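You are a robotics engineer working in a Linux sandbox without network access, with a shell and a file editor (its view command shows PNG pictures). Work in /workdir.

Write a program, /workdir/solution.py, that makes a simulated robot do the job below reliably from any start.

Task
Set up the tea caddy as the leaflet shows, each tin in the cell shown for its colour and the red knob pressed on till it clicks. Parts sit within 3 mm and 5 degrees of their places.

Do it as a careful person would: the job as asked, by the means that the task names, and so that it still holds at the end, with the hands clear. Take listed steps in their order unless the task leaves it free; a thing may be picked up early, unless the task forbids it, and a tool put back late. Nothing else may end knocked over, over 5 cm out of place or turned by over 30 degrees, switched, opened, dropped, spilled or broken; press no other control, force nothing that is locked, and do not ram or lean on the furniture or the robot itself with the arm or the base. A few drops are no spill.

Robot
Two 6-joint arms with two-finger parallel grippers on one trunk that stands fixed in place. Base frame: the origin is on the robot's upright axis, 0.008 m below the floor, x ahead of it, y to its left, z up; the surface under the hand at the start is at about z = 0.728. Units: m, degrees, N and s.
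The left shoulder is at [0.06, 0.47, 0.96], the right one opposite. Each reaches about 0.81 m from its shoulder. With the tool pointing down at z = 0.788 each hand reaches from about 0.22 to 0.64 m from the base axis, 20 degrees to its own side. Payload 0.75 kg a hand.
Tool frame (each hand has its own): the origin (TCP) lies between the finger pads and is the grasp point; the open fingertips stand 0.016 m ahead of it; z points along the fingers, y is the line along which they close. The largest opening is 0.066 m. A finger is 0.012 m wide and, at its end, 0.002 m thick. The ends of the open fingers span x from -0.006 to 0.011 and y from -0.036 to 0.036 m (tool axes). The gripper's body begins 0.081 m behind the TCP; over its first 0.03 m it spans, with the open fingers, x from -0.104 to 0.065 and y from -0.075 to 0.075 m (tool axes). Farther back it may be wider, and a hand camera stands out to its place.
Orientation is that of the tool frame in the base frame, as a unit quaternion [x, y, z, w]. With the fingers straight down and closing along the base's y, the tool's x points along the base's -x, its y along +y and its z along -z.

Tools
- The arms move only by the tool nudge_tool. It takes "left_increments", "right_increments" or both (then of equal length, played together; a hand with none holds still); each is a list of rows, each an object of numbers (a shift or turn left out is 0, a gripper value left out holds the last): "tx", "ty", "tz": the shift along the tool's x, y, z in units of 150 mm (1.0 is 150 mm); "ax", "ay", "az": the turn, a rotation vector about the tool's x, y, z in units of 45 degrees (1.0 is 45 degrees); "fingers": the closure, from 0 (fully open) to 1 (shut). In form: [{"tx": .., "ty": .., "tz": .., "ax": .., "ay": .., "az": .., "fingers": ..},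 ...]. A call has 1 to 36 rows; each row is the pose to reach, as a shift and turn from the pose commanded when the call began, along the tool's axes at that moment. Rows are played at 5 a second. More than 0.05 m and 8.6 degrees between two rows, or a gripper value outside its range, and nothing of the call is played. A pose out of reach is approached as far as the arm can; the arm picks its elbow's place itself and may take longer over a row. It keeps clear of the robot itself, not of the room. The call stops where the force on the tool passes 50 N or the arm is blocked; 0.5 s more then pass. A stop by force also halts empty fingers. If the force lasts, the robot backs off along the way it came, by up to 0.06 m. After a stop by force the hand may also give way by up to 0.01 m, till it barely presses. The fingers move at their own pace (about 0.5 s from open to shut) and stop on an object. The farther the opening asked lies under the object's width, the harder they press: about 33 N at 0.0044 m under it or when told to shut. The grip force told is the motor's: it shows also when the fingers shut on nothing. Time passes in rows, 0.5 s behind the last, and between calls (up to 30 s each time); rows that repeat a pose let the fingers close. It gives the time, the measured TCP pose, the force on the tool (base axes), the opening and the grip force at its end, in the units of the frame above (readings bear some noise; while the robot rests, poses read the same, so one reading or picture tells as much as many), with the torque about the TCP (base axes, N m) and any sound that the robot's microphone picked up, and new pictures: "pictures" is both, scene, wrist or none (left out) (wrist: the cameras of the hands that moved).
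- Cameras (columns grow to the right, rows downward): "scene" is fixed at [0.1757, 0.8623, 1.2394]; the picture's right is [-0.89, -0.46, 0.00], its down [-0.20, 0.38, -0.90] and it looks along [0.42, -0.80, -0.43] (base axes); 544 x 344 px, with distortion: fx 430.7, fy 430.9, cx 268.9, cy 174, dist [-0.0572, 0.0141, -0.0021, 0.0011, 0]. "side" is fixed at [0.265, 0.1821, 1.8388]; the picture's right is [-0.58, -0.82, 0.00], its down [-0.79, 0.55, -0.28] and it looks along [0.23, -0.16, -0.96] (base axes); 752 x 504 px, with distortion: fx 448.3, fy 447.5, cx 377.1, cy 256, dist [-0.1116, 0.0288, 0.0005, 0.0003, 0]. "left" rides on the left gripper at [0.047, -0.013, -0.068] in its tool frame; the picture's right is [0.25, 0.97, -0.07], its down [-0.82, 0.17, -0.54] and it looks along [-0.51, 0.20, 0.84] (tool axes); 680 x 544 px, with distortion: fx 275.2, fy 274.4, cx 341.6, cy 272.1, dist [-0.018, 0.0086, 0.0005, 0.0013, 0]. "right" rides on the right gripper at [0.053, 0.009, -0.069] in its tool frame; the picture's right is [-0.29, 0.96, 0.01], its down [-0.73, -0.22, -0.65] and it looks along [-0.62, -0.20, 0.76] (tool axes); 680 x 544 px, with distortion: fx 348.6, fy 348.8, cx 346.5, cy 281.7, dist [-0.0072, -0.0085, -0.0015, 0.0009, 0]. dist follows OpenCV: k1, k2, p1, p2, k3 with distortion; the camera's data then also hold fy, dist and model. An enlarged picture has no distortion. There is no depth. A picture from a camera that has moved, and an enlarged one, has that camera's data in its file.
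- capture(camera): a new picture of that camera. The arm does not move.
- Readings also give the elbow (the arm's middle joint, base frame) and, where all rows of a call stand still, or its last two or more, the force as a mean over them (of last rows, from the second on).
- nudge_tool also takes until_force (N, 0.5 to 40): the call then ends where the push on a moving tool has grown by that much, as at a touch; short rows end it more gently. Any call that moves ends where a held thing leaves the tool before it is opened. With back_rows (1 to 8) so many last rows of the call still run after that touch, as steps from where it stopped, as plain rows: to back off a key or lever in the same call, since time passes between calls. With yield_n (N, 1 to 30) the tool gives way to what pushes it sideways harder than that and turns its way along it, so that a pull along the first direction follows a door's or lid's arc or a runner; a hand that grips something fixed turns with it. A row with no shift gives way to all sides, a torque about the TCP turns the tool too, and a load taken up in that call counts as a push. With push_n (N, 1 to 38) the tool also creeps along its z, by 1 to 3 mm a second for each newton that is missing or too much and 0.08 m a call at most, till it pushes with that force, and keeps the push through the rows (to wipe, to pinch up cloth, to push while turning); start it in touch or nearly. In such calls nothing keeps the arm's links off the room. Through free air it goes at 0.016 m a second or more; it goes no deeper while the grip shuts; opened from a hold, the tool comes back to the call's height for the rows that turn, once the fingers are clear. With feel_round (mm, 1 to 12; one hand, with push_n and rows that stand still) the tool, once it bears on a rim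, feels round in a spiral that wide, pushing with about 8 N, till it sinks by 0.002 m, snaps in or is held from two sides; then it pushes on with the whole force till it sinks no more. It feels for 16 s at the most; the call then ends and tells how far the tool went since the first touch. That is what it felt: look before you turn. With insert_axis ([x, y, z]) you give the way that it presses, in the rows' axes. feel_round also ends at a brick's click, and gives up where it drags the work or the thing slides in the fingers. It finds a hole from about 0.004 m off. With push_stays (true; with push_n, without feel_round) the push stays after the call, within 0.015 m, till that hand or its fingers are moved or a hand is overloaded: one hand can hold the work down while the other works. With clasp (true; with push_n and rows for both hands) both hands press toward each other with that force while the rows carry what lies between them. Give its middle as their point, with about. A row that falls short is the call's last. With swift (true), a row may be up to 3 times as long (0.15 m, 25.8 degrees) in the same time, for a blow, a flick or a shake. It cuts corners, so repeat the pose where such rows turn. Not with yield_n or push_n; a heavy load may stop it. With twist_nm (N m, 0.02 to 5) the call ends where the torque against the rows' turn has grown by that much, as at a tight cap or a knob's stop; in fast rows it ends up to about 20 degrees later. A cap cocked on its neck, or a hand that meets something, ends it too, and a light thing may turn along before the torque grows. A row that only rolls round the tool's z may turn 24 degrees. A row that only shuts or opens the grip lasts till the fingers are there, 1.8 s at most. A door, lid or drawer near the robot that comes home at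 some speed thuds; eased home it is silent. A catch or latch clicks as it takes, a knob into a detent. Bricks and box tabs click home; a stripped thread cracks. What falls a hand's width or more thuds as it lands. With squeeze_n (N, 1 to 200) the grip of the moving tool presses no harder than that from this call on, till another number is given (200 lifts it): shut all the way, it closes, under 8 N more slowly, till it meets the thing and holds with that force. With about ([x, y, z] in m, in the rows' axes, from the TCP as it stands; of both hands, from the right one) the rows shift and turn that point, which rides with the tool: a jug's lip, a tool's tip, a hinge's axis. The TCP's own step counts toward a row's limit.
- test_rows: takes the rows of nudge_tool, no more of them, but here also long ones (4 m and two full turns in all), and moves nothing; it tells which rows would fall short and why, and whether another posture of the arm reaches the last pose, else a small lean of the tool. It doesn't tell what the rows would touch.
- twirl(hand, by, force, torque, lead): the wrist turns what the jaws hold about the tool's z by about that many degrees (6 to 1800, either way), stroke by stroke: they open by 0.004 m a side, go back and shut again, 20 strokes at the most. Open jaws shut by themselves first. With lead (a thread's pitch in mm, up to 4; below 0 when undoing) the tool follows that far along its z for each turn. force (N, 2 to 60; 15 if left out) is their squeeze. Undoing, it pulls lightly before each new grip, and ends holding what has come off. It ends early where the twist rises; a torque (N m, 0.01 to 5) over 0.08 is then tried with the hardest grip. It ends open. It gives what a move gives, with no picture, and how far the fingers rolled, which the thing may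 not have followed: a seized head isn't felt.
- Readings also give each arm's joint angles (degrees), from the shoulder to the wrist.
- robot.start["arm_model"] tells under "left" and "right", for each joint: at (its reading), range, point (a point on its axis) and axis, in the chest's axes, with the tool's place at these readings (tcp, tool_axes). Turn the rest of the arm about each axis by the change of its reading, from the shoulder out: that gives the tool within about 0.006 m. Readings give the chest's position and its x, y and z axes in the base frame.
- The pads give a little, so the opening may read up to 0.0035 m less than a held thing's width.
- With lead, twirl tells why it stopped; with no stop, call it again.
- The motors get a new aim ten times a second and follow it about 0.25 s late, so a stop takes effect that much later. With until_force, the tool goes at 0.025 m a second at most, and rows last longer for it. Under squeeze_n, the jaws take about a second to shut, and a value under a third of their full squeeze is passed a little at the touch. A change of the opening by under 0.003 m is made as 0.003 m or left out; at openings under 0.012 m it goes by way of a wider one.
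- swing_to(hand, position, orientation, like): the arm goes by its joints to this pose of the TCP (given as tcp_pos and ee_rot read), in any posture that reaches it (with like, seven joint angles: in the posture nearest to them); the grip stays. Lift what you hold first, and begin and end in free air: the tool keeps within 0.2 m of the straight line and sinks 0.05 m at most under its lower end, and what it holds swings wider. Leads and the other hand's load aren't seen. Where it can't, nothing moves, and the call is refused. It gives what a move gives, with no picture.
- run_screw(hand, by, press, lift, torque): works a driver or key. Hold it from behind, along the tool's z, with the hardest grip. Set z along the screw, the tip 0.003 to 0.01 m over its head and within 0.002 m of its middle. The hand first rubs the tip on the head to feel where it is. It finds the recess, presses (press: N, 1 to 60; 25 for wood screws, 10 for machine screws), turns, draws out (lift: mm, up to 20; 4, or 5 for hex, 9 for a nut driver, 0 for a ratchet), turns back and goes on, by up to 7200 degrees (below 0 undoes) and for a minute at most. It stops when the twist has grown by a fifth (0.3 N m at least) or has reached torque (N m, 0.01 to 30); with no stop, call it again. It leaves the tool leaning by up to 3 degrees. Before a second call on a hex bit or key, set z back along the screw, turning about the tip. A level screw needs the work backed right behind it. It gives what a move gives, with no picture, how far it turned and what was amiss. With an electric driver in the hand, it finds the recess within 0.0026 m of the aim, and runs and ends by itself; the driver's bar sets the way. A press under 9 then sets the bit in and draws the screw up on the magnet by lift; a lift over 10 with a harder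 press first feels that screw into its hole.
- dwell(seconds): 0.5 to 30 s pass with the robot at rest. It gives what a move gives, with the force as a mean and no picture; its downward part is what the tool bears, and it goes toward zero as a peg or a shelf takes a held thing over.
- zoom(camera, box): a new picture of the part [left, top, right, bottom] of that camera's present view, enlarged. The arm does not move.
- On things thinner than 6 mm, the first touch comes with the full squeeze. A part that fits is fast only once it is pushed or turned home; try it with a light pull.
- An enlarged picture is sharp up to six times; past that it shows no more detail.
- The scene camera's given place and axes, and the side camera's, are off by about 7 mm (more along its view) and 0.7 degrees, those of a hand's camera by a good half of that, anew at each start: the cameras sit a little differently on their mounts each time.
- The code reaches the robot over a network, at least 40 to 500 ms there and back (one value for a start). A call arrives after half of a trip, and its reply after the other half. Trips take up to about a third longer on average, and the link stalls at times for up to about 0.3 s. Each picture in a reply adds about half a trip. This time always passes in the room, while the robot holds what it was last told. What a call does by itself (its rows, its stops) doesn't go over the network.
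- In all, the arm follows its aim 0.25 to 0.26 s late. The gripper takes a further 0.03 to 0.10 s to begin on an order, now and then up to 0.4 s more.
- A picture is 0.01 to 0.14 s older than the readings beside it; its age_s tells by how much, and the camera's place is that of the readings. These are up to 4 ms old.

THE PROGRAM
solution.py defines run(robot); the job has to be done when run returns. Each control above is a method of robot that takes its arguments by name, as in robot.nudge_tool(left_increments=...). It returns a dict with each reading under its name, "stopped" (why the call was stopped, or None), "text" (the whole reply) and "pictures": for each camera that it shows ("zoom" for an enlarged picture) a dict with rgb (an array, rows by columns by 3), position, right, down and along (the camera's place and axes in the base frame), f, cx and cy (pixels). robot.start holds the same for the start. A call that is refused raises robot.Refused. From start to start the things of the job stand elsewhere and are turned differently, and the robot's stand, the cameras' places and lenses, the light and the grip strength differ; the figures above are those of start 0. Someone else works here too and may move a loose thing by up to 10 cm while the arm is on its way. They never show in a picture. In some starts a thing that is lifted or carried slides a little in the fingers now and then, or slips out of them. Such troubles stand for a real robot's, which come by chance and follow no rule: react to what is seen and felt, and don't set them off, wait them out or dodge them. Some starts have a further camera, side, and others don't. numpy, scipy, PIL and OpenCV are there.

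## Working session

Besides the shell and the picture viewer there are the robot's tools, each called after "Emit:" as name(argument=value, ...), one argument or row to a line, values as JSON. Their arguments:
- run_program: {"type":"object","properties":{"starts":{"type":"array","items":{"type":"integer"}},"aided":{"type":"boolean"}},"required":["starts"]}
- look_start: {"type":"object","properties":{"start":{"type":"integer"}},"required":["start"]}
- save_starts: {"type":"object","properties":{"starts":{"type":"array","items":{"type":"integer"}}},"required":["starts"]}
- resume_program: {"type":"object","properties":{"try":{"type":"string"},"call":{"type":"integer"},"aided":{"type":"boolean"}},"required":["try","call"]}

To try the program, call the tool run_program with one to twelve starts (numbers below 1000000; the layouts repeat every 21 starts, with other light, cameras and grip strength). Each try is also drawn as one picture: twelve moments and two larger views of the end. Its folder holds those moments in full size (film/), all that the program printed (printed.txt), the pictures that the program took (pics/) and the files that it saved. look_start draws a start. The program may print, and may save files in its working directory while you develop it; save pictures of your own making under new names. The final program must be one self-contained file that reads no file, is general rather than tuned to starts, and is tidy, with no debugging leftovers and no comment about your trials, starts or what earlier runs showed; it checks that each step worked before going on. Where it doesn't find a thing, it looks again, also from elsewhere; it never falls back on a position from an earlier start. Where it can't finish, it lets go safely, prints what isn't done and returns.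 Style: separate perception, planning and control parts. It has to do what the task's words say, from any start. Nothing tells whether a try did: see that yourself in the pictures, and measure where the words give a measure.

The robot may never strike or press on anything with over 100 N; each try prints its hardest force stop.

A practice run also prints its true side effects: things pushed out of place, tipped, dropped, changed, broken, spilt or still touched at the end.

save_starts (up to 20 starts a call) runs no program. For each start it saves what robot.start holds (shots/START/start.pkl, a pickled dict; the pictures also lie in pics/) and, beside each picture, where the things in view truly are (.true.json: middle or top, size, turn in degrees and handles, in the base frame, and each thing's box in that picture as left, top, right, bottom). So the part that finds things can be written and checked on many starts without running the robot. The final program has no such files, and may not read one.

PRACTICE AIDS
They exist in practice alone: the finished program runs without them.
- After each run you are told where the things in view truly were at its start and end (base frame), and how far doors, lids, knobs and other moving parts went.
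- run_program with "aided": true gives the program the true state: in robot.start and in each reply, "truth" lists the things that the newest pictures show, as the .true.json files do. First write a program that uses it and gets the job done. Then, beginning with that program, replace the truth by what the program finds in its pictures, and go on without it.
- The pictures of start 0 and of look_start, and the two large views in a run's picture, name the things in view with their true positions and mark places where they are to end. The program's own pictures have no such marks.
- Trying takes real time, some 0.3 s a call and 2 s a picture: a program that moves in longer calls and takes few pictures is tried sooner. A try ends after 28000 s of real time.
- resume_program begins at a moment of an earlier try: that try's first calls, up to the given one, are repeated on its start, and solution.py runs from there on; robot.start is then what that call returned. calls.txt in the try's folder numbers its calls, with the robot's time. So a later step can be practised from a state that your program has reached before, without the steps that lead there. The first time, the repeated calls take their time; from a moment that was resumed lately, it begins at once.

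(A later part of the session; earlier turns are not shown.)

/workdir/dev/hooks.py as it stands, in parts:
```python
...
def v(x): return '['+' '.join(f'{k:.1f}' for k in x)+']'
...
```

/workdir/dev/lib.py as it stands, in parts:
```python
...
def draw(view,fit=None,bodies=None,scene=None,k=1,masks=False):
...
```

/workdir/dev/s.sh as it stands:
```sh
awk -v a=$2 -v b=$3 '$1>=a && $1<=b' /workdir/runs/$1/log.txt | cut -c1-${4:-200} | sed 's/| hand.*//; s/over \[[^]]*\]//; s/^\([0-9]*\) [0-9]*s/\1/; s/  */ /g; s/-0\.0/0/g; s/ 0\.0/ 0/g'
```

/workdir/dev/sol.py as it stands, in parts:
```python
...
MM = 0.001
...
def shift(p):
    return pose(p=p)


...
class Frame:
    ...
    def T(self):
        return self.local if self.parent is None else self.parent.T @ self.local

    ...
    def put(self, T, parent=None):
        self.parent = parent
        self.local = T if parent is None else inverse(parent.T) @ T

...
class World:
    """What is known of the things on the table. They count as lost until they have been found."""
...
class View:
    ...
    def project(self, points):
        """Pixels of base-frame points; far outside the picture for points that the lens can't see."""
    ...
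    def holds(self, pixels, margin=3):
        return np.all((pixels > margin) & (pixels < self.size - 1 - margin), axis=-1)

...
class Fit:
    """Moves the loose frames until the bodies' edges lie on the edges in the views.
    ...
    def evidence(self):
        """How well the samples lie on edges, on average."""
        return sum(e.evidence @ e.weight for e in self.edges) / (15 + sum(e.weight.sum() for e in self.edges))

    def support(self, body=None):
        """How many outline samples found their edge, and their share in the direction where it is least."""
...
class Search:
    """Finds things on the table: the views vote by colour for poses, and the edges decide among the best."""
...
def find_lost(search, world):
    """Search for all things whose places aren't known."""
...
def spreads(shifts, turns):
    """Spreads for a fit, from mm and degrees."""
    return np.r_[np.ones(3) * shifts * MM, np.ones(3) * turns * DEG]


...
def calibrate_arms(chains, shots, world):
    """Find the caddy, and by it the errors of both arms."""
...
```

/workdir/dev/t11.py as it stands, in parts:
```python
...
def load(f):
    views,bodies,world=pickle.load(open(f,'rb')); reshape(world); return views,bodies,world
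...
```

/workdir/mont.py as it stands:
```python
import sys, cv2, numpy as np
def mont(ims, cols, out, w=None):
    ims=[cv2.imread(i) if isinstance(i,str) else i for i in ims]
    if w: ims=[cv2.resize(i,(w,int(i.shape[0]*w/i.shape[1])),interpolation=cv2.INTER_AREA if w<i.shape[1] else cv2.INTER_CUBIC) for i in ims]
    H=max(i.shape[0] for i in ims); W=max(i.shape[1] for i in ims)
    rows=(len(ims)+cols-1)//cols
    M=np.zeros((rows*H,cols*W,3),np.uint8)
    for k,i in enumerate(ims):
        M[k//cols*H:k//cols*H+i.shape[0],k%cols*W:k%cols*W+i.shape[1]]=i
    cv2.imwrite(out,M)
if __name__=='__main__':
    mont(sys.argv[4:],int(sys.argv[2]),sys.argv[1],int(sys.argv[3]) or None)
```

```bash
cd /workdir; bash dev/s.sh 030_start10 738 773 230 | grep -v -E 'WATCH|TOUCH|CHECKP'; grep JUDGE runs/030_start{10,19,12}/log.txt | grep -E 'rod|knob' | cut -d' ' -f3-
```

```text
738 . travel r 19 [338.6 -333.0 1061.2] w 47.3 F [3.2 1.0 1.7]
739 . travel l 28 [479.4 0.5 798.3] w 51.1 F [1.1 0.2 1.8]
740 fit reach_for | knob 34 0.61 [-3.9 0 2.5 -0.2 -0.4 0] 
740 fit reach_for | knob 30 0.53 [-3.5 -0.1 3.1 -1.8 -2.7 0] 
741 . settle l 3 [477.3 0.2 792.2] w 51.1 F [-0.2 -1.2 0.7]
741 settle 1 [-1.5 -1.6 1.5] [0.2 0 0.1]
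742 . settle l 9 [478.4 1.5 747.2] w 51.1 F [-2.5 4.2 1.3]
742 settle 1 [-0.4 -0.2 1.5] [-0.1 0.1 0]
743 fit reach_for | knob 35 0.37 [-0.5 0.2 -0.8 0 -0.1 0] 
744 . settle l 2 [478.3 0.7 744.5] w 51.1 F [-3.7 4.3 2.4]
745 . settle l 2 [479.0 0.6 744.7] w 51.1 F [-0.9 1.2 1.2]
745 settle 2 [-0.4 -0.8 -0.4] [0 -0.2 0]
745 TAKE left knob
746 . grip l 2 [479.0 0.9 744.6] w 25.9 F [-3.3 2.8 0.8]
747 . move_by l 8 [478.1 3.4 791.3] w 25.9 F [3.0 -4.3 -2.5]
748 . travel l 24 [267.8 226.9 866.0] w 25.9 F [0.3 -1.0 2.6]
749 . travel r 24 [401.0 61.0 965.3] w 66.1 F [-5.6 -4.3 -0.1]
752 fit track_held | caddy 329 0.84 [0.2 -0.3 -0.1 0 0 -0.1] | knob 52 0.32 [1.5 0.2 1.2 0 -1.4 0] 
752 fit track_held | caddy 331 0.83 [0.3 -0.4 -0.3 0 0 -0.1] | knob 52 0.43 [2.3 -0.1 1.5 -3.0 -6.8 0.5] 
753 . settle l 5 [266.0 204.0 868.8] w 25.9 F [-1.5 2.3 0.8]
753 settle 1 [0.1 -0.5 1.4] [-0.5 -0.1 0]
756 fit track_held | caddy 361 0.83 [-0.3 0.1 0 0 0 0] | knob 55 0.46 [0.0 0 0.1 -0.9 -0.4 0.1] 
756 fit track_held | caddy 361 0.83 [-0.3 0.2 0 0 0 0] | knob 46 0.39 [0.8 -0.6 0.3 -3.9 -6.1 0.2] 
757 . travel r 29 [269.7 -198.6 851.9] w 66.1 F [-1.2 0.2 0.8]
758 fit touch | caddy 181 0.92 [0.7 0.1 0 0 0 0.3] | rod 0 0.80 [0.5 0.4 0.6 0 0 0] 
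759 . grip r 2 [270.6 -198.4 850.2] w 8.3 F [-0.9 -0.2 2.6]
760 . settle r 7 [268.2 -167.4 854.3] w 8.3 F [-1.5 -1.0 -0.6]
760 settle 1 [0.7 -1.0 0.6] [0 -0.3 -0.3]
761 . feed r 2 [267.5 -164.0 852.9] w 8.3 F [-1.3 -1.1 1.6]
761 feed 1 [-0.1 0.4 -0.8]
762 fit track_held | caddy 134 0.93 [-1.0 0 0 0 0 -0.3] | rod 3 0.76 [0.0 0 0.6 0 0 0] | knob 27 0.37 [-0.1 0 -0.2 0 0.2 0] 
763 . settle l 4 [265.1 189.4 866.8] w 25.9 F [-1.6 3.2 0.9]
764 . settle l 2 [265.3 188.7 866.4] w 25.9 F [-1.3 1.9 0]
765 . settle l 2 [266.1 188.3 867.1] w 25.9 F [-0.8 4.1 0.4]
765 settle 3 [0.8 0.4 -0.1] [-0.1 0.4 0.3]
765 SQUEEZE_HANDLE
766 . ease l 3 [267.5 187.7 866.7] w 25.9 F [-2.9 11.8 2.4]
766 . ease r 3 [269.0 -164.4 852.9] w 8.3 F [0.5 -6.7 0]
767 . ease l 2 [268.1 187.3 866.5] w 25.9 F [-3.8 16.8 4.3]
767 . ease r 2 [269.2 -164.8 852.8] w 8.3 F [-0.5 -13.1 0.3]
768 . ease l 2 [268.7 187.3 866.5] w 25.9 F [-2.4 19.7 2.8]
768 . ease r 2 [269.7 -164.7 852.9] w 8.3 F [0.1 -18.2 0.7]
769 . ease l 2 [269.4 187.3 866.4] w 25.9 F [-2.3 24.3 1.1]
769 . ease r 2 [269.7 -164.7 852.9] w 8.3 F [-0.6 -22.7 0.2]
770 . ease l 2 [270.1 187.1 866.4] w 25.9 F [-1.6 28.9 4.0]
770 . ease r 2 [269.7 -164.5 852.9] w 8.3 F [-0.9 -27.7 1.6]
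771 . ease l 2 [270.1 187.1 866.4] w 25.9 F [-0.8 35.1 1.9]
771 . ease r 2 [269.6 -164.6 852.9] w 8.3 F [-0.3 -32.9 1.8]
772 . ease l 7 [270.2 187.5 866.5] w 25.9 F [-0.2 -0.1 -0.9]
772 . ease r 7 [270.0 -164.5 852.8] w 8.3 F [0.0 -0.3 0.6]
772 PRINT 772 Trouble: the knob doesn't go onto the rod. fit_knob
772 RECOVER knob
773 . move_by r 6 [269.7 -198.0 851.0] w 8.3 F [1.7 1.0 0.6]
JUDGE rod true [-3.0 0.6 0.2] belief [0.0 0.0 0.0]
JUDGE rod true [0.0 1.1 0.3] belief [0.0 0.0 0.0]
JUDGE knob true [1.4 0.6 1.1] belief [0.0 0.0 0.0]
JUDGE rod true [-1.8 -1.6 0.7] belief [0.0 0.0 0.0]
JUDGE knob true [-1.9 -1.0 0.8] belief [0.0 0.0 0.0]
```

```bash
cd /workdir; R=runs/030_start10; python3 mont.py v/b.jpg 3 680 $R/fit_0740.jpg $R/fit_0743.jpg $R/fit_0762.jpg; python3 mont.py v/a.jpg 1 2000 v/b.jpg $R/fit_0752.jpg; bash dev/s.sh 030_start10 722 737 | grep -E 'fit|PARK|feed'
```

```text
723 fit reach_for | knob 25 0.67 [1.6 -3.8 2.2 0.1 -0.2 0] 
723 fit reach_for | knob 24 0.64 [4.5 -4.2 3.8 0.5 -0.3 0] 
726 fit reach_for | knob 27 0.45 [-0.1 0.1 0.2 0 0 0] 
730 fit track_held | knob 21 0.33 [-0.6 -0.2 0 0 1.4 0] 
732 . feed r 2 [475.6 -2.5 747.7] w 26.3 F [1.3 1.3 4.8]
732 feed 1 [-0.4 -1.1 -1.1]
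737 fit park | knob 17 0.48 [1.7 -1.0 -2.4 0 0 0] 
737 fit park | knob 23 0.52 [-4.5 0.1 -6.2 -0.4 1.8 0] 
```

View /workdir/v/a.jpg

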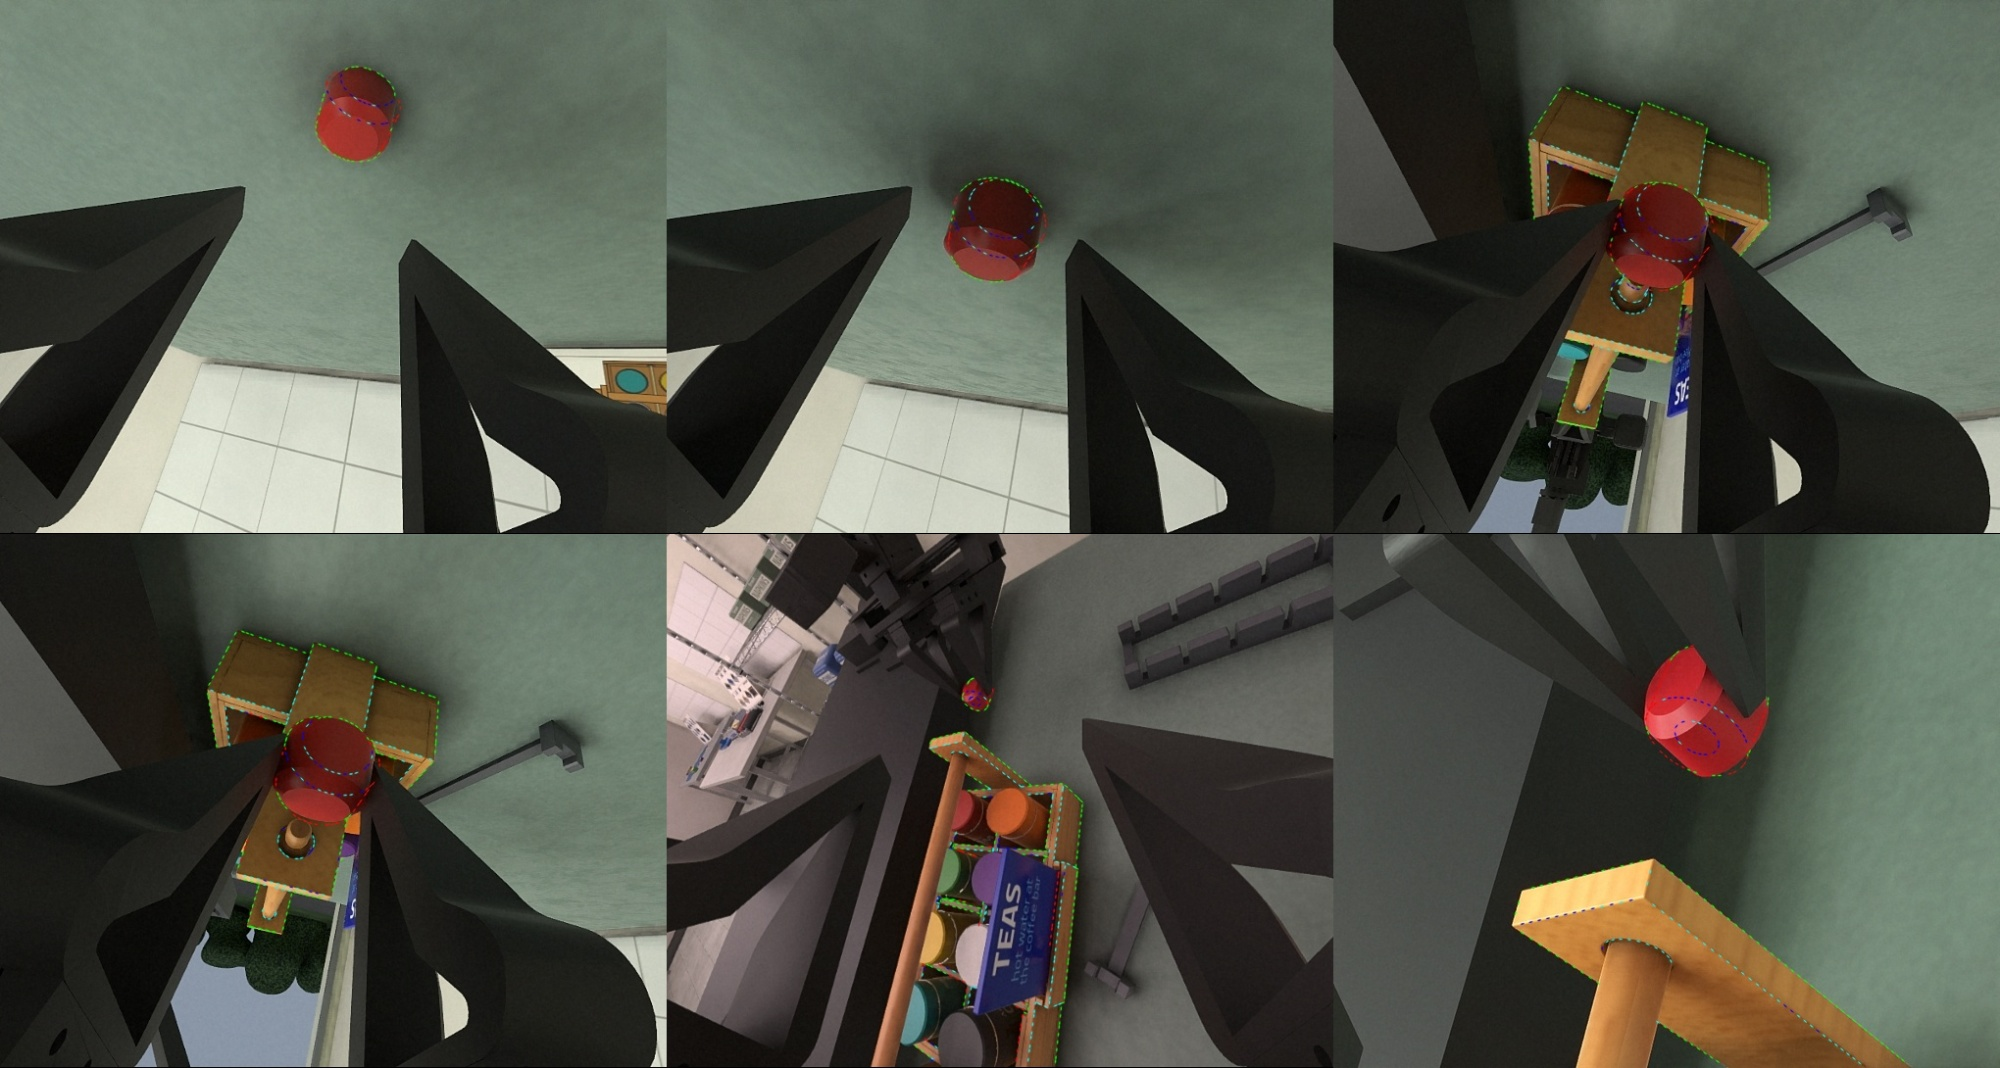

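```bash
cd /workdir; grep -E 'found (knob|rod)|gone \[.+\] of|PRINT' runs/030_start10/log.txt | cut -c1-150 | head -12; ls runs/030_start10 | grep -E 'loc_|gone_' | tr '\n' ' '; echo; grep -E 'found knob' runs/030_start*/log.txt | cut -c10-100;  bash dev/s.sh 030_start19 660 750 230 | grep -E 'fit|PRINT|settle [0-9]|feed [0-9]|ease l|!!'
```

```text
34 53s   found rod [362.3 -87.2 747.0] [-57.4 76.1 57.4]
34 53s   found knob [418.3 -189.3 723.1] [0.0 0.0 0.0]
34 53s   found rod's rest [408.3 70.9 723.5] [-0.0 0.0 74.0]
75 131s PRINT 75 Trouble: DROP play<follow<move_by<withdraw<fet
616 875s PRINT 616 Trouble: DROP play<follow<travel<hover<fetch<t
623 889s   gone ['knob'] of 2
623 889s   found rod [355.4 -178.7 735.9] [-57.0 77.2 56.2]
623 889s   found knob [510.9 -277.9 734.1] [-64.0 72.9 24.0]
772 1100s PRINT 772 Trouble: the knob doesn't go onto the rod. fit_knob
806 1147s PRINT 806 Trouble: the knob doesn't go onto the rod. fit_knob
818 1163s PRINT 818 Trouble: the knob isn't where it was expected. track<track_held<align<fit_knob
821 1165s PRINT 821 Trouble: the left hand can't get at the knob. plan_access<plan_small<fit_knob
gone_0623.jpg gone_0623.pkl loc_0082.jpg loc_0082.pkl loc_0623.jpg loc_0623.pkl 
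start1/log.txt:34 52s   found knob [497.1 -152.5 721.4] [-0.0 -0.0 0.0]
start10/log.txt:34 53s   found knob [418.3 -189.3 723.1] [0.0 0.0 0.0]
start10/log.txt:623 889s   found knob [510.9 -277.9 734.1] [-64.0 72.9 24.0]
start12/log.txt:34 50s   found knob [427.8 -221.1 724.3] [-0.0 0.0 0.0]
start14/log.txt:34 51s   found knob [525.6 -209.6 728.7] [-0.0 -0.0 0.0]
start16/log.txt:34 54s   found knob [438.9 -288.3 717.1] [-0.0 -0.0 0.0]
start18/log.txt:34 52s   found knob [313.9 -22.9 715.2] [0.0 0.0 0.0]
start19/log.txt:34 54s   found knob [462.4 -296.5 722.4] [-0.0 0.0 0.0]
start19/log.txt:728 1082s   found knob [267.9 162.8 849.4] [-62.1 79.9 80.3]
start3/log.txt:34 55s   found knob [432.9 -162.0 717.0] [-0.0 -0.0 0.0]
661 settle 2 [1.5 -0.2 0.3] [0.4 -0.1 -0.1]
664 fit track_held | caddy 337 0.80 [-0.3 0.1 0 0 0 0] | knob 92 0.72 [0.3 -0.3 0.1 -0.8 -1.0 -0.1] 
666 fit touch | caddy 185 0.93 [0.3 -0.2 0 0 0 -0.1] | rod 4 0.80 [0.3 0 -0.8 0 0 0] 
670 settle 3 [0.9 0.4 -1.0] [0.1 -0.1 -0.1]
671 feed 1 [1.4 -0.3 -0.4]
672 fit track_held | caddy 152 0.71 [-0.3 0 0 0 0 0] | rod 17 0.80 [0.1 0 1.4 0 0 0] | knob 36 0.70 [0.5 0 -0.3 0 -0.1 0] 
677 settle 5 [0.3 0.4 -0.3] [0.1 -0.1 0.2]
678 . ease l 4 [280.5 191.4 850.6] w 25.1 F [-1.8 7.8 2.0]
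679 . ease l 2 [280.8 191.2 850.4] w 25.1 F [-2.2 15.5 4.3]
680 . ease l 2 [280.5 191.3 850.0] w 25.1 F [-3.1 17.1 2.4]
681 . ease l 2 [280.6 191.0 850.2] w 25.1 F [-2.1 20.0 1.3]
682 . ease l 2 [279.6 190.1 850.7] w 25.1 F [-3.2 22.7 1.4]
683 . ease l 2 [279.5 189.1 851.0] w 25.1 F [-0.4 26.1 0.7]
684 . ease l 2 [270.4 179.5 852.6] w 24.4 F [0.3 23.1 -0.7]
685 . ease l 2 [270.5 179.6 852.5] w 24.4 F [-0.5 27.4 -1.1]
686 . ease l 2 [270.4 179.7 852.6] w 24.4 F [-0.5 35.1 -0.9]
687 . ease l 7 [270.6 179.4 852.6] w 24.4 F [-0.9 1.3 0.8]
687 PRINT 687 Trouble: the knob doesn't go onto the rod. fit_knob
694 fit track_held | caddy 312 0.69 [-2.6 -4.6 0 0 0 0.6] | knob 20 06 [1.2 0.1 3.2 0.5 0.7 0.1] 
694 fit track_held | caddy 311 0.67 [-2.7 -5.4 -0.1 0 0 0.6] | knob 84 0.71 [2.0 -0.2 8.0 -0.8 0.2 -0.1] 
695 settle 1 [0.2 0.6 -0.2] [0.1 0 -0.4]
698 fit track_held | caddy 308 0.68 [-0.3 0.3 0 0 0 -0.1] | knob 78 0.61 [-0.1 -0.2 0.1 -0.4 0 -0.1] 
698 fit track_held | caddy 306 0.69 [-0.4 0.3 0 0 0 -0.1] | knob 81 0.64 [-0.1 -0.3 0.1 -0.8 0 -0.2] 
700 fit touch | caddy 192 0.92 [0.2 0 0 0 0 -0.1] | rod 0 0.48 [0.4 0.5 1.5 0 0 0] 
703 settle 2 [-0.2 -0.1 -0.5] [0.2 0.1 0.5]
704 feed 1 [0.1 0.7 0.1]
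705 fit track_held | caddy 135 0.67 [-0.4 0.2 0 0 0 0.1] | rod 21 0.80 [-0.4 0.7 -1.3 -0.1 -0.1 0] | knob 30 0.57 [0.3 0 -0.3 0 0.3 0] 
705 fit track_held | caddy 135 0.66 [-0.4 0.3 0 0 0 0.1] | rod 21 0.80 [-0.4 0.9 -1.6 -0.1 0 0] | knob 30 0.61 [0.6 0.1 -0.6 0.1 0.7 0] 
706 settle 1 [-0.1 0.1 -0.1] [0 0 0.2]
707 . ease l 4 [269.6 182.9 852.3] w 24.4 F [-1.3 1.8 -0.2]
708 . ease l 2 [269.5 179.9 853.3] w 24.4 F [0.0 2.0 -2.4]
709 . ease l 2 [269.2 179.6 853.3] w 24.4 F [-0.7 5.7 -2.6]
710 . ease l 2 [269.3 179.6 853.3] w 24.4 F [-0.6 11.0 -2.8]
711 . ease l 2 [269.2 179.8 853.2] w 24.4 F [-0.3 13.7 -2.5]
712 . ease l 2 [269.2 179.8 853.3] w 24.4 F [-0.7 18.4 -2.0]
713 . ease l 2 [268.8 179.9 853.3] w 24.4 F [-1.2 25.1 -2.6]
714 . ease l 2 [268.7 180.0 853.3] w 24.4 F [0.6 28.0 -4.8]
715 . ease l 2 [268.6 180.0 853.3] w 24.4 F [0.1 33.4 -4.1]
716 . ease l 8 [268.8 179.5 853.4] w 24.4 F [-0.7 0.5 -2.7]
721 fit fit_knob | caddy 189 0.71 [-0.2 0.1 0 0 0 0] | knob 40 0.82 [0.3 -0.3 1.5 0 0 0] 
721 PRINT 721 Trouble: the knob hasn't clicked. fit_knob
730 fit touch | caddy 197 0.93 [-0.1 0.3 -0.1 0 0 0] | rod 1 0.68 [0.1 0.1 -0.5 0 0 0] 
732 settle 1 [-0.2 0.4 -0.5] [0.3 0.2 0]
734 fit touch | caddy 208 0.81 [0.1 1.5 0 0 0 0.1] | rod 0 0.80 [0.0 0 0 0 0 0] 
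737 settle 2 [0.8 0 0.1] [0.0 -0.1 0]
738 . ease l 2 [272.0 200.7 848.0] w 8.3 F [0.1 0.2 -0.1]
739 . ease l 2 [271.0 198.9 847.8] w 8.6 F [-1.0 5.6 -0.7]
740 . ease l 2 [270.8 198.9 847.9] w 8.6 F [-0.8 6.6 1.1]
741 . ease l 2 [270.7 198.9 847.8] w 8.6 F [-1.0 12.6 -0.6]
742 . ease l 2 [271.1 198.9 847.8] w 8.6 F [-2.1 18.0 1.0]
743 !! ['heard: snap'] [0.2784, 0.2021, 0.8553] [0.2591, -0.1466, 0.8372]
743 . ease l 2 [271.1 198.2 848.2] w 8.6 F [-1.5 22.0 1.2]
744 . ease l 5 [270.7 197.9 849.0] w 8.3 F [0.7 -0.4 2.0]
```

```bash
cd /workdir; R=runs/030_start19; bash dev/s.sh 030_start19 673 678;  python3 mont.py v/b.jpg 3 680 $R/fit_0672.jpg $R/fit_0705.jpg runs/030_start10/fit_0726.jpg; python3 mont.py v/a.jpg 1 2000 $R/fit_0664.jpg v/b.jpg
```

```text
673 . settle l 4 [278.6 198.0 848.3] w 25.1 F [-1.9 0.6 1.8]
674 . settle l 2 [278.2 196.7 849.5] w 25.1 F [1.6 -0.4 -3.3]
675 . settle l 2 [277.0 197.6 850.7] w 25.1 F [1.4 -0.8 -2.8]
676 . settle l 2 [277.2 198.1 848.2] w 25.1 F [-1.4 0.8 2.2]
677 . settle l 2 [278.0 197.8 849.4] w 25.1 F [-0.3 -0.6 -1.9]
677 settle 5 [0.3 0.4 -0.3] [0.1 -0.1 0.2]
677 SQUEEZE_HANDLE
678 . ease l 4 [280.5 191.4 850.6] w 25.1 F [-1.8 7.8 2.0]
678 . ease r 4 [280.8 -155.6 847.1] w 7.3 F [-1.7 -4.7 0]
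```

View /workdir/v/a.jpg

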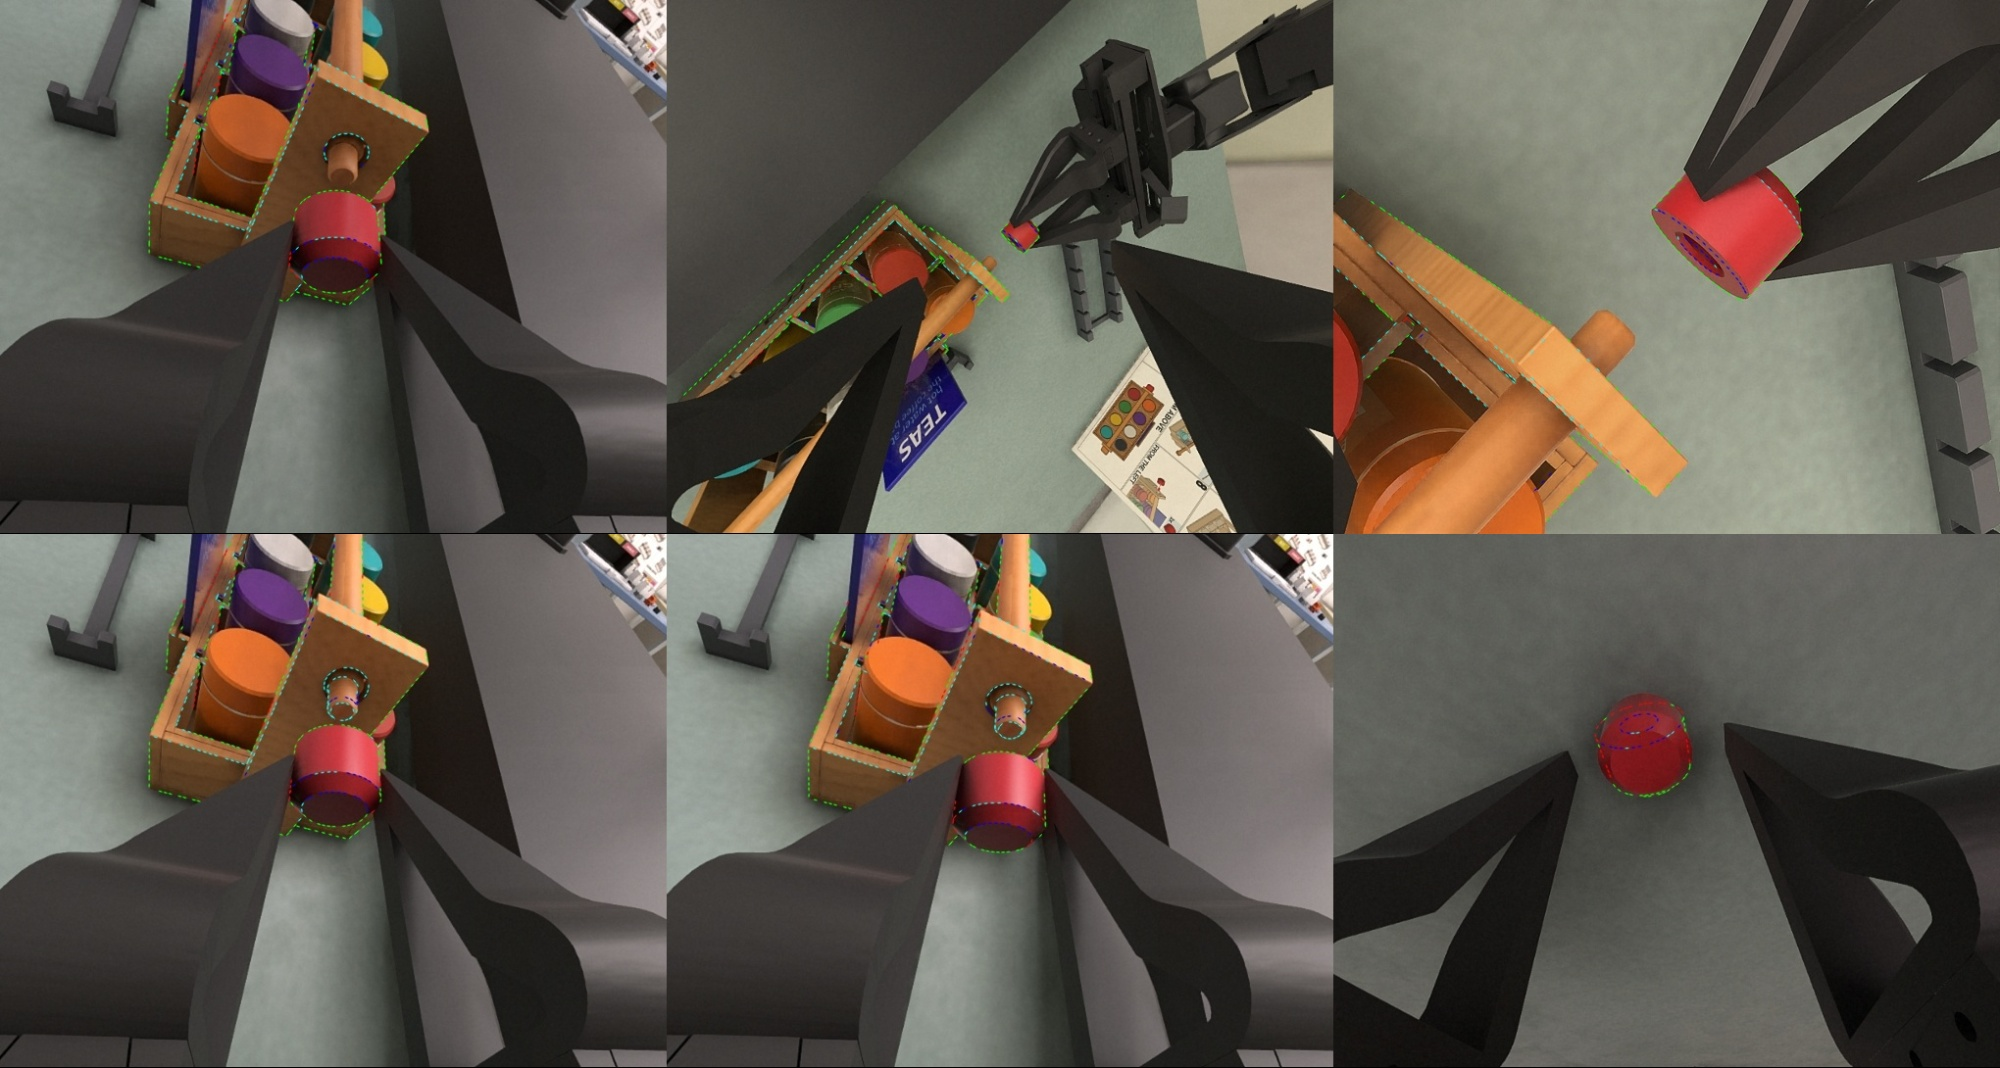

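```bash
cd /workdir; bash dev/s.sh 030_start16 412 472 160 | grep -v -E 'settle|WATCH|LET_GO|lower_tin r' | head -50; bash dev/s.sh 030_start1 348 355 160;  bash dev/s.sh 030_start14 222 230 200 | grep -E 'fit|SEAT|feed'; bash dev/s.sh 030_start14 606 612 200
```

```text
416 fit track_held | caddy 369 0.69 [0.1 0.5 0 0 0 0] | white tin 70 0.78 [-0.1 0.4 -0.1 0.3 0.1 0] 
416 fit track_held | caddy 370 0.69 [0.1 0.6 0 0 0 0] | white tin 70 0.78 [-0.1 0.4 -0.1 0.3 0.1 0] 
418 . grip r 2 [315.5 -13.2 802.1] w 53.1 F [1.2 1.6 0.1]
420 . move_by r 7 [316.5 -11.5 848.6] w 53.1 F [-0.2 0.1 -1.7]
423 fit leave_seated | caddy 621 0.77 [0 0 0 0 0 0] | white tin 97 0.75 [-0.2 0.4 0 -0.2 0.3 0] 
423 SEATED white tin [-0.2 0.4 0 -0.2 0.3 0]
424 CHECKPOINT 10
424 STAND_IN black tin
425 . move_by r 8 [317.0 -9.7 901.3] w 53.1 F [0.3 0 -2.1]
426 . travel r 16 [339.1 -333.5 1060.5] w 53.1 F [4.1 1.6 2.0]
426 PRINT 426 Trouble: no free way for the left hand. travel<hover<reach_for<pick<fetc
426 RECOVER black tin
426 REVIEW black tin
427 . travel r 2 [339.2 -333.3 1058.0] w 53.1 F [-2.7 -0.6 -0.7]
428 . travel l 35 [-228.2 142.8 997.0] w 66.1 F [3.1 1.5 0.2]
430 . travel l 6 [-134.1 162.6 1073.1] w 66.1 F [-2.8 -0.8 0.2]
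432 . travel l 12 [-319.2 130.4 968.8] w 66.1 F [4.4 1.4 0]
433 gone ['black tin'] of 1
434 . travel r 2 [339.9 -333.2 1057.6] w 53.1 F [-2.2 -1.9 -1.3]
434 PRINT 434 Trouble: no free way for the left hand. travel<look_from<retire<review<r
434 RECOVER black tin
434 REVIEW black tin
435 . travel r 2 [339.2 -332.8 1059.9] w 53.1 F [0.2 -1.0 -2.2]
436 . travel l 4 [-292.2 104.5 1000.1] w 66.1 F [-0.9 -1.8 -1.1]
438 . travel l 10 [-154.3 127.7 1008.1] w 66.1 F [-3.1 -2.1 0.1]
440 . travel l 7 [-231.6 183.9 1060.5] w 66.1 F [1.5 1.1 0.8]
441 gone [] of 0
443 . travel l 42 [339.7 335.2 1061.1] w 66.1 F [-3.5 1.2 -1.6]
445 . travel r 43 [-229.2 -114.4 995.5] w 66.1 F [0.0 1.2 1.2]
447 . travel r 6 [-134.8 -132.8 1068.1] w 66.1 F [-3.1 2.1 1.1]
449 !! ["right hand out of reach, approached as far as the arm can: row 6 (row 6: the arm would meet the robot's body; short by 017 m and 4.0 degrees)"] 
450 PRINT 450 Trouble: a pose was out of reach. play<follow<travel<watch<review<
450 RECOVER black tin
450 REVIEW black tin
452 . travel r 39 [338.1 -333.6 1056.4] w 66.1 F [-2.9 -0.9 -1.6]
452 gone [] of 0
453 . travel l 2 [339.0 334.9 1063.6] w 66.1 F [0.1 -0.2 -1.3]
455 . travel r 39 [-190.7 -114.0 998.5] w 66.1 F [-0.7 0.7 1.6]
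457 . travel r 8 [-293.5 -77.2 996.4] w 66.1 F [5.6 -2.8 -0.7]
459 . travel r 8 [-308.9 -185.7 1146.1] w 66.1 F [-5.4 1.7 0.7]
460 gone [] of 0
460 found black tin [-206.7 8.8 833.1] [-83.6 140.6 3.5]
460 STAND_IN black tin
460 PARK
460 PRINT 460 Trouble: no free way for the right hand. travel<look_from<retire<travel<h
460 RECOVER black tin
460 REVIEW black tin
461 . travel l 2 [338.5 335.0 1061.6] w 66.1 F [0.2 -0.6 1.1]
463 . travel r 46 [338.4 -333.7 1058.7] w 66.1 F [-2.0 -1.0 -1.6]
463 gone [] of 1
348 . settle r 5 [616.3 -194.5 827.5] w 66.0 F [5.3 -0.3 27.9]
349 . settle r 5 [615.5 -195.2 827.7] w 66.0 F [5.8 0.3 28.0]
350 . settle r 5 [614.7 -195.8 827.6] w 66.0 F [1.6 -3.0 30.8]
351 . settle r 5 [613.4 -197.0 827.7] w 66.0 F [-2.4 -4.2 29.4]
351 settle 6 [6.2 -1.4 17.0] [1.2 -1.2 -0.2]
351 TAKE right purple tin
352 . grip r 2 [581.1 -193.1 772.1] w 0 F [-3.7 -2.1 1.7]
352 LET_GO right
353 . grip r 2 [579.9 -193.8 770.4] w 7.9 F [-6.9 -2.5 1.1]
354 PRINT 354 Trouble: the purple tin isn't where it was expected. take<pick<fetch<lower_tin<stand_
354 RECOVER purple tin
355 . move_by r 12 [565.9 -199.2 824.7] w 7.9 F [0.1 -0.7 -1.8]
355 REVIEW purple tin
224 fit track_held | caddy 515 0.85 [-0.3 0.2 0 0 0 0] | long divider 52 0.54 [-0.2 0 -0.2 0.1 -0.1 0] 
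224 feed 0 [0.5 -0.9 -2.1]
229 fit leave_seated | caddy 463 0.79 [0.0 0.1 0 0 0 0] | long divider 39 0.48 [0.6 0.3 -0.8 -0.2 0 0] 
229 fit leave_seated | caddy 518 0.80 [0.0 0.1 0 0 0 0] | long divider 100 0.59 [2.0 2.8 0.8 3.3 -1.1 -0.1] 
229 SEATED long divider [2.0 2.8 0.8 3.3 -1.1 -0.1]
606 fit reach_for | rod 42 0.72 [-0.1 0 0 0 0 0] 
606 settle 0 [-0.3 -1.0 0.2] [0.4 0 -0.2]
606 TAKE left rod
607 . grip l 2 [273.3 -15.3 872.6] w 13.9 F [-1.5 4.3 0.3]
607 LET_GO right
608 . grip r 2 [274.2 -151.9 873.3] w 33.8 F [-0.4 0.4 -1.8]
609 PRINT 609 Trouble: it found no way there; nothing moved. _call<reset_aim<let_go<take_over
609 RECOVER rod
610 . move_by r 26 [275.0 -347.3 876.3] w 33.8 F [3.2 0.8 -0.8]
610 THREAD_ROD
610 WATCH right
611 . travel r 14 [370.5 -38.5 959.3] w 66.0 F [-3.6 -3.6 0]
```

```bash
cd /workdir; grep 'found black' runs/030_start16/log.txt | head -2; bash dev/s.sh 030_start1 334 346 160 | cut -c1-120; python3 mont.py v/b.jpg 3 680 $(ls runs/030_start1/fit_03[34]*.jpg | tail -2) runs/030_start16/loc_00*.jpg; python3 mont.py v/a.jpg 1 2000 v/b.jpg runs/030_start14/fit_0229.jpg; ls runs/030_start16/loc_00*
```

```text
49 110s   found black tin [-190.4 20.3 754.3] [6.4 -15.5 31.2]
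460 741s   found black tin [-206.7 8.8 833.1] [-83.6 140.6 3.5]
334 CHECKPOINT 8
334 STAND_IN purple tin
335 . move_by r 9 [316.8 123.3 928.5] w 58.7 F [-0.1 -0.8 -2.5]
336 . travel r 20 [585.2 -202.9 854.6] w 65.7 F [1.1 0.8 0.6]
337 fit reach_for | purple tin 4 08 [1.1 -2.7 0 0 0 0] 
337 fit reach_for | purple tin 38 0.77 [15.9 -20.6 1.6 0 0 0] 
338 . settle r 6 [608.0 -194.8 855.7] w 65.7 F [-6.2 -3.2 -0.3]
338 settle 1 [-0.4 1.0 0] [0.2 -0.1 -0.4]
339 . settle r 9 [614.2 -194.3 828.3] w 65.3 F [-2.3 -1.0 12.3]
340 . settle r 5 [614.8 -194.3 828.1] w 65.7 F [-2.6 -1.6 17.1]
341 . settle r 5 [615.0 -194.3 828.2] w 65.7 F [-6.5 -3.7 19.8]
342 . settle r 5 [615.6 -194.3 828.1] w 65.3 F [-3.0 -2.6 20.7]
343 . settle r 5 [615.7 -193.9 828.0] w 65.7 F [-6.1 -4.0 23.3]
344 . settle r 5 [616.3 -193.9 828.0] w 65.7 F [0.8 -0.9 27.8]
344 settle 6 [8.3 2.1 17.2] [1.5 -1.9 -0.3]
345 fit reach_for | purple tin 1 09 [-0.2 0.9 0.1 0 0 0] 
346 . settle r 5 [616.8 -193.9 827.4] w 66.0 F [3.6 0.4 28.5]
runs/030_start16/loc_0041.jpg
runs/030_start16/loc_0041.pkl
runs/030_start16/loc_0049.jpg
runs/030_start16/loc_0049.pkl
```

View /workdir/v/a.jpg

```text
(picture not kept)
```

```bash
cd /workdir; cat > dev/t26.py <<'E'
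import re,glob,sys,numpy as np
np.set_printoptions(suppress=True,precision=1,linewidth=200)
D={}
for f in sorted(sum((glob.glob(f'/workdir/runs/{r}_start*/log.txt') for r in sys.argv[1:]),[])):
    for l in open(f):
        m=re.search(r'JUDGE (.*) true \[(.*)\] belief \[(.*)\]',l)
        if m: D.setdefault(m[1],[]).append(np.array((m[2]+' '+m[3]).split(),float))
for k,a in D.items():
    a=np.array(a); d=a[:,:2]-a[:,3:5]; print(f'{k:14}',len(a),'true mean',a[:,:2].mean(0),'sd',a[:,:2].std(0),'| true-belief mean',d.mean(0),'sd',d.std(0))
E
python3 dev/t26.py 030; cd dev; python3 t15.py ../runs/030_start16/shots.pkl; cd ..; bash dev/s.sh 030_start16 336 352 220 | grep -v find_in | cut -c1-200; python3 mont.py v/a.jpg 1 2000 runs/030_start16/fit_0342.jpg
```

```text
caddy          8 true mean [-0.1 -0. ] sd [0.3 0.3] | true-belief mean [-0.1 -0. ] sd [0.3 0.3]
short divider  24 true mean [-0.1  0. ] sd [0.3 0.3] | true-belief mean [-0.1  0. ] sd [0.4 0.5]
long divider   8 true mean [0.2 0. ] sd [0.5 0.5] | true-belief mean [-0.1  0.2] sd [0.5 0.3]
card           8 true mean [ 0.3 -0.1] sd [0.6 0.9] | true-belief mean [ 0.5 -0. ] sd [0.4 1.1]
rod            6 true mean [-1.1 -0.5] sd [1.1 1. ] | true-belief mean [-1.1 -0.5] sd [1.1 1. ]
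red tin        7 true mean [-0.1  0. ] sd [1.3 0.8] | true-belief mean [-0.   0.1] sd [0.8 0.4]
orange tin     8 true mean [-0.3  0.2] sd [1.1 1.5] | true-belief mean [-0.2  0.4] sd [0.6 0.7]
yellow tin     7 true mean [0.3 0. ] sd [0.7 0.9] | true-belief mean [0.2 0.1] sd [0.6 0.6]
green tin      7 true mean [0.3 0.5] sd [1.2 1.1] | true-belief mean [0.1 0.3] sd [0.5 0.7]
teal tin       7 true mean [0.1 0.5] sd [0.9 1. ] | true-belief mean [0.6 0.1] sd [0.3 0.6]
purple tin     8 true mean [-0.4  0. ] sd [0.9 0.8] | true-belief mean [-0.2  0.2] sd [0.3 0.5]
white tin      8 true mean [0.1 0.6] sd [1.1 0.7] | true-belief mean [0.2 0.2] sd [0.5 0.4]
black tin      7 true mean [-0.4  0.2] sd [0.6 0.7] | true-belief mean [ 0.1 -0. ] sd [0.5 0.4]
knob           5 true mean [-0.5 -0.4] sd [1.2 0.7] | true-belief mean [-0.5 -0.4] sd [1.2 0.7]
## 16 [3.2 -5.9 0.4 0.0 0.0 0.2] 0.940 0.939 4.5s black tin LOST; 22.3s ra:113/136/136 ro:126/162 re:91/74 or:98/98 ye:106/80 gr:89/70 te:105/87 pu:94/74 wh:128/124 bl:0/0/0/0/0/0/0/0/0/0/0/0/0/0/0/0/0/0/0/0/0/0/0/0/0/0/0/0/0/0/0/0/0/0/0/0 kn:105/82 ro:75
336 fit track_held | caddy 387 0.91 [0.2 -1.1 -0.1 0 0 0] | orange tin 28 0.81 [-0.8 0.3 0.5 0.3 2.1 0] 
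337 . settle r 3 [310.0 101.4 893.6] w 44.3 F [0.7 0.8 0]
337 settle 1 [0 -0.8 -0.3] [-0.2 0.1 0.3]
338 . settle r 8 [309.5 101.7 854.4] w 44.3 F [0.2 0.9 0.5]
338 settle 1 [-0.1 -0.2 0.4] [-0.2 -0.2 0.3]
339 . settle r 10 [309.0 102.4 804.8] w 44.3 F [-2.5 -4.1 0.6]
339 settle 1 [-0.7 -0.3 -1.3] [0.2 0.3 0.2]
342 fit track_held | caddy 364 0.85 [0.4 0.5 0 0 0 0] | orange tin 54 0.38 [-0.8 -0.7 0.6 0 0.3 -0.1] 
342 fit track_held | caddy 363 0.85 [0.5 0.6 0.2 0 0 0] | orange tin 54 0.38 [-0.7 -0.8 0.6 0 0.3 -0.1] 
342 PRINT 342 Trouble: the orange tin isn't where it was expected. track<track_held<align<lower_tin
342 RECOVER orange tin
343 . move_by r 13 [307.9 102.7 895.4] w 44.3 F [0.1 -0.7 -3.1]
345 STAND_IN orange tin
346 . travel r 2 [310.4 103.5 897.9] w 44.3 F [1.2 0.2 -4.1]
346 WATCH left
347 . travel l 2 [446.1 128.4 884.4] w 66.1 F [-5.0 2.7 1.2]
350 fit track_held | caddy 382 0.90 [0.1 0.2 0 0 0 0] | orange tin 27 0.81 [-0.1 -0.1 0.4 0 2.0 0] 
351 . settle r 2 [308.9 102.6 895.1] w 44.3 F [0.3 -0.4 -1.3]
351 settle 1 [-0.8 0.8 1.2] [-0.2 -0.3 0.1]
352 . settle r 8 [309.3 101.8 855.6] w 44.3 F [-1.2 -0.5 -0.3]
352 settle 1 [-0.2 -0.2 1.6] [0.2 -0.3 0.2]
```

View /workdir/v/a.jpg

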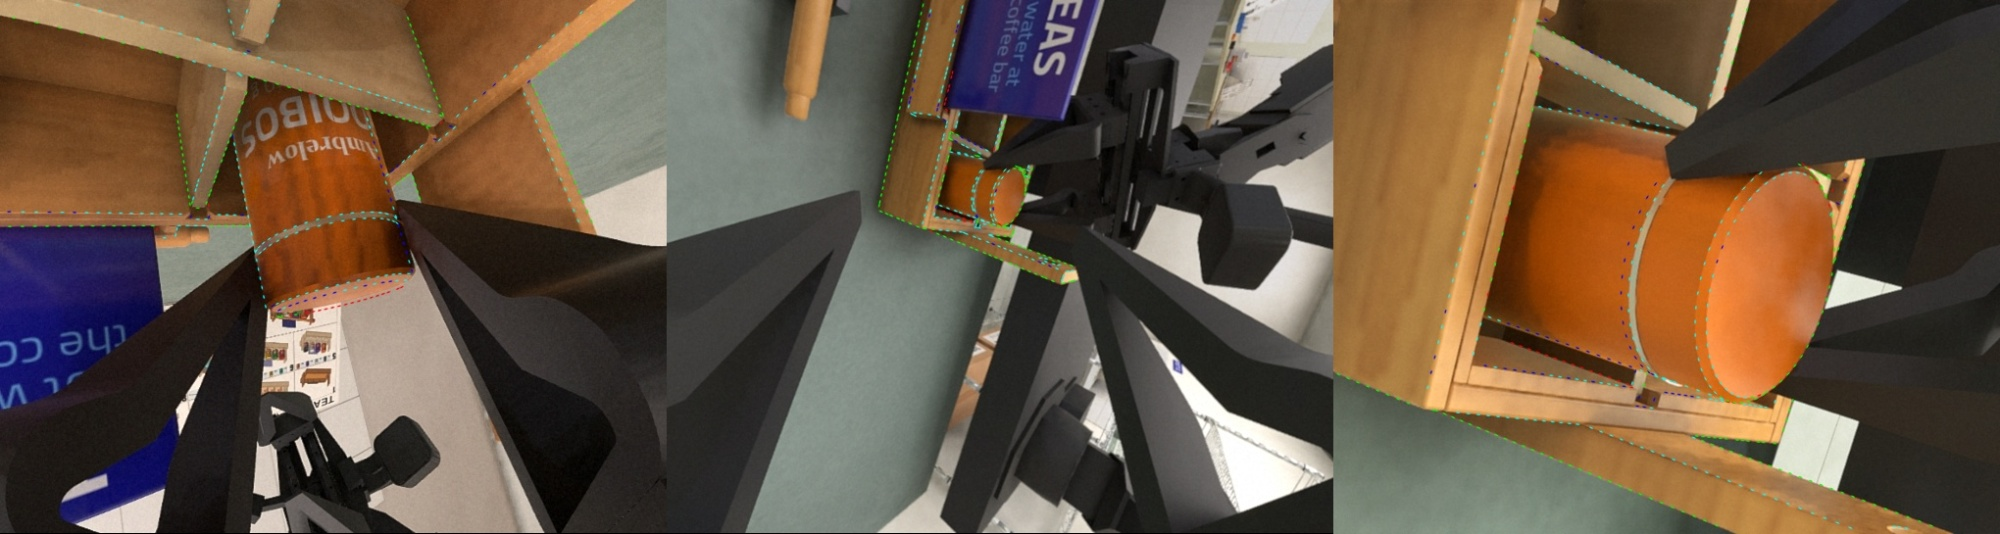

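```bash
cd /workdir/dev; cat > t27.py <<'E'
from hooks import *
shots=pickle.load(open('../runs/030_start16/shots.pkl','rb'))[0]
chains=list({s.limb.chain.name:s.limb.chain for s in shots}.values())
w=World(); calibrate_arms(chains,shots,w); V=[s.view for s in shots]; S=Search(V,w); b=w.tins['black']
_m=Search.merit
def mm(s,body,T,sp):
    r=_m(s,body,T,sp)
    if body is b and T[2,2]>.9: print(v(T[:3,3]/MM),v(body.p/MM),r)
    return r
Search.merit=mm
find_lost(S,w)
b.put(shift((.385,-.438,w.table))); b.lost=False
f=Fit([(x,b) for x in V],w.known,{b:spreads((5,5,1),(.1,.1,0))},(1,.6,.3,.1)); print(f.support(),f.evidence(),b.p/MM)
ims=[]
for x in V:
    p=x.project(b.middle)
    if x.holds(p,-20):
        im=cv2.copyMakeBorder(draw(x,f,k=2),300,300,300,300,0); c=(2*p).astype(int)+300; ims.append(im[c[1]-170:c[1]+170,c[0]-170:c[0]+170])
cv2.imwrite('../v/a.jpg',np.hstack(ims))
E
python3 t27.py
```

```text
[666.0 606.0 717.4] [665.3 616.2 717.6] 0.0
[618.0 -654.0 717.4] [615.0 -653.7 717.4] 0.0
[588.0 624.0 717.4] [586.7 619.5 717.3] 0.0
[0.0 0.0 0.0] [-0.9 0.3 0.0] 0.0
[604.3 26.6 724.7] [603.2 23.5 724.4] 0.0
[604.5 -34.5 724.7] [604.4 -35.8 724.9] 0.0
[604.7 -95.6 724.7] [604.9 -96.1 724.6] 0.0
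[604.9 -156.7 724.7] [607.5 -158.9 724.9] 0.0
[543.2 26.3 724.7] [540.9 28.8 724.8] 0.0
[543.4 -34.7 724.7] [541.8 -34.0 724.7] 0.0
[543.6 -95.8 724.7] [546.1 -96.4 725.3] 0.0
[543.8 -156.9 724.7] [543.5 -156.1 724.3] 0.0
(68, 0.9108484047383928) 1.1017841905078123 [ 380.3 -438.1  718.1]
```

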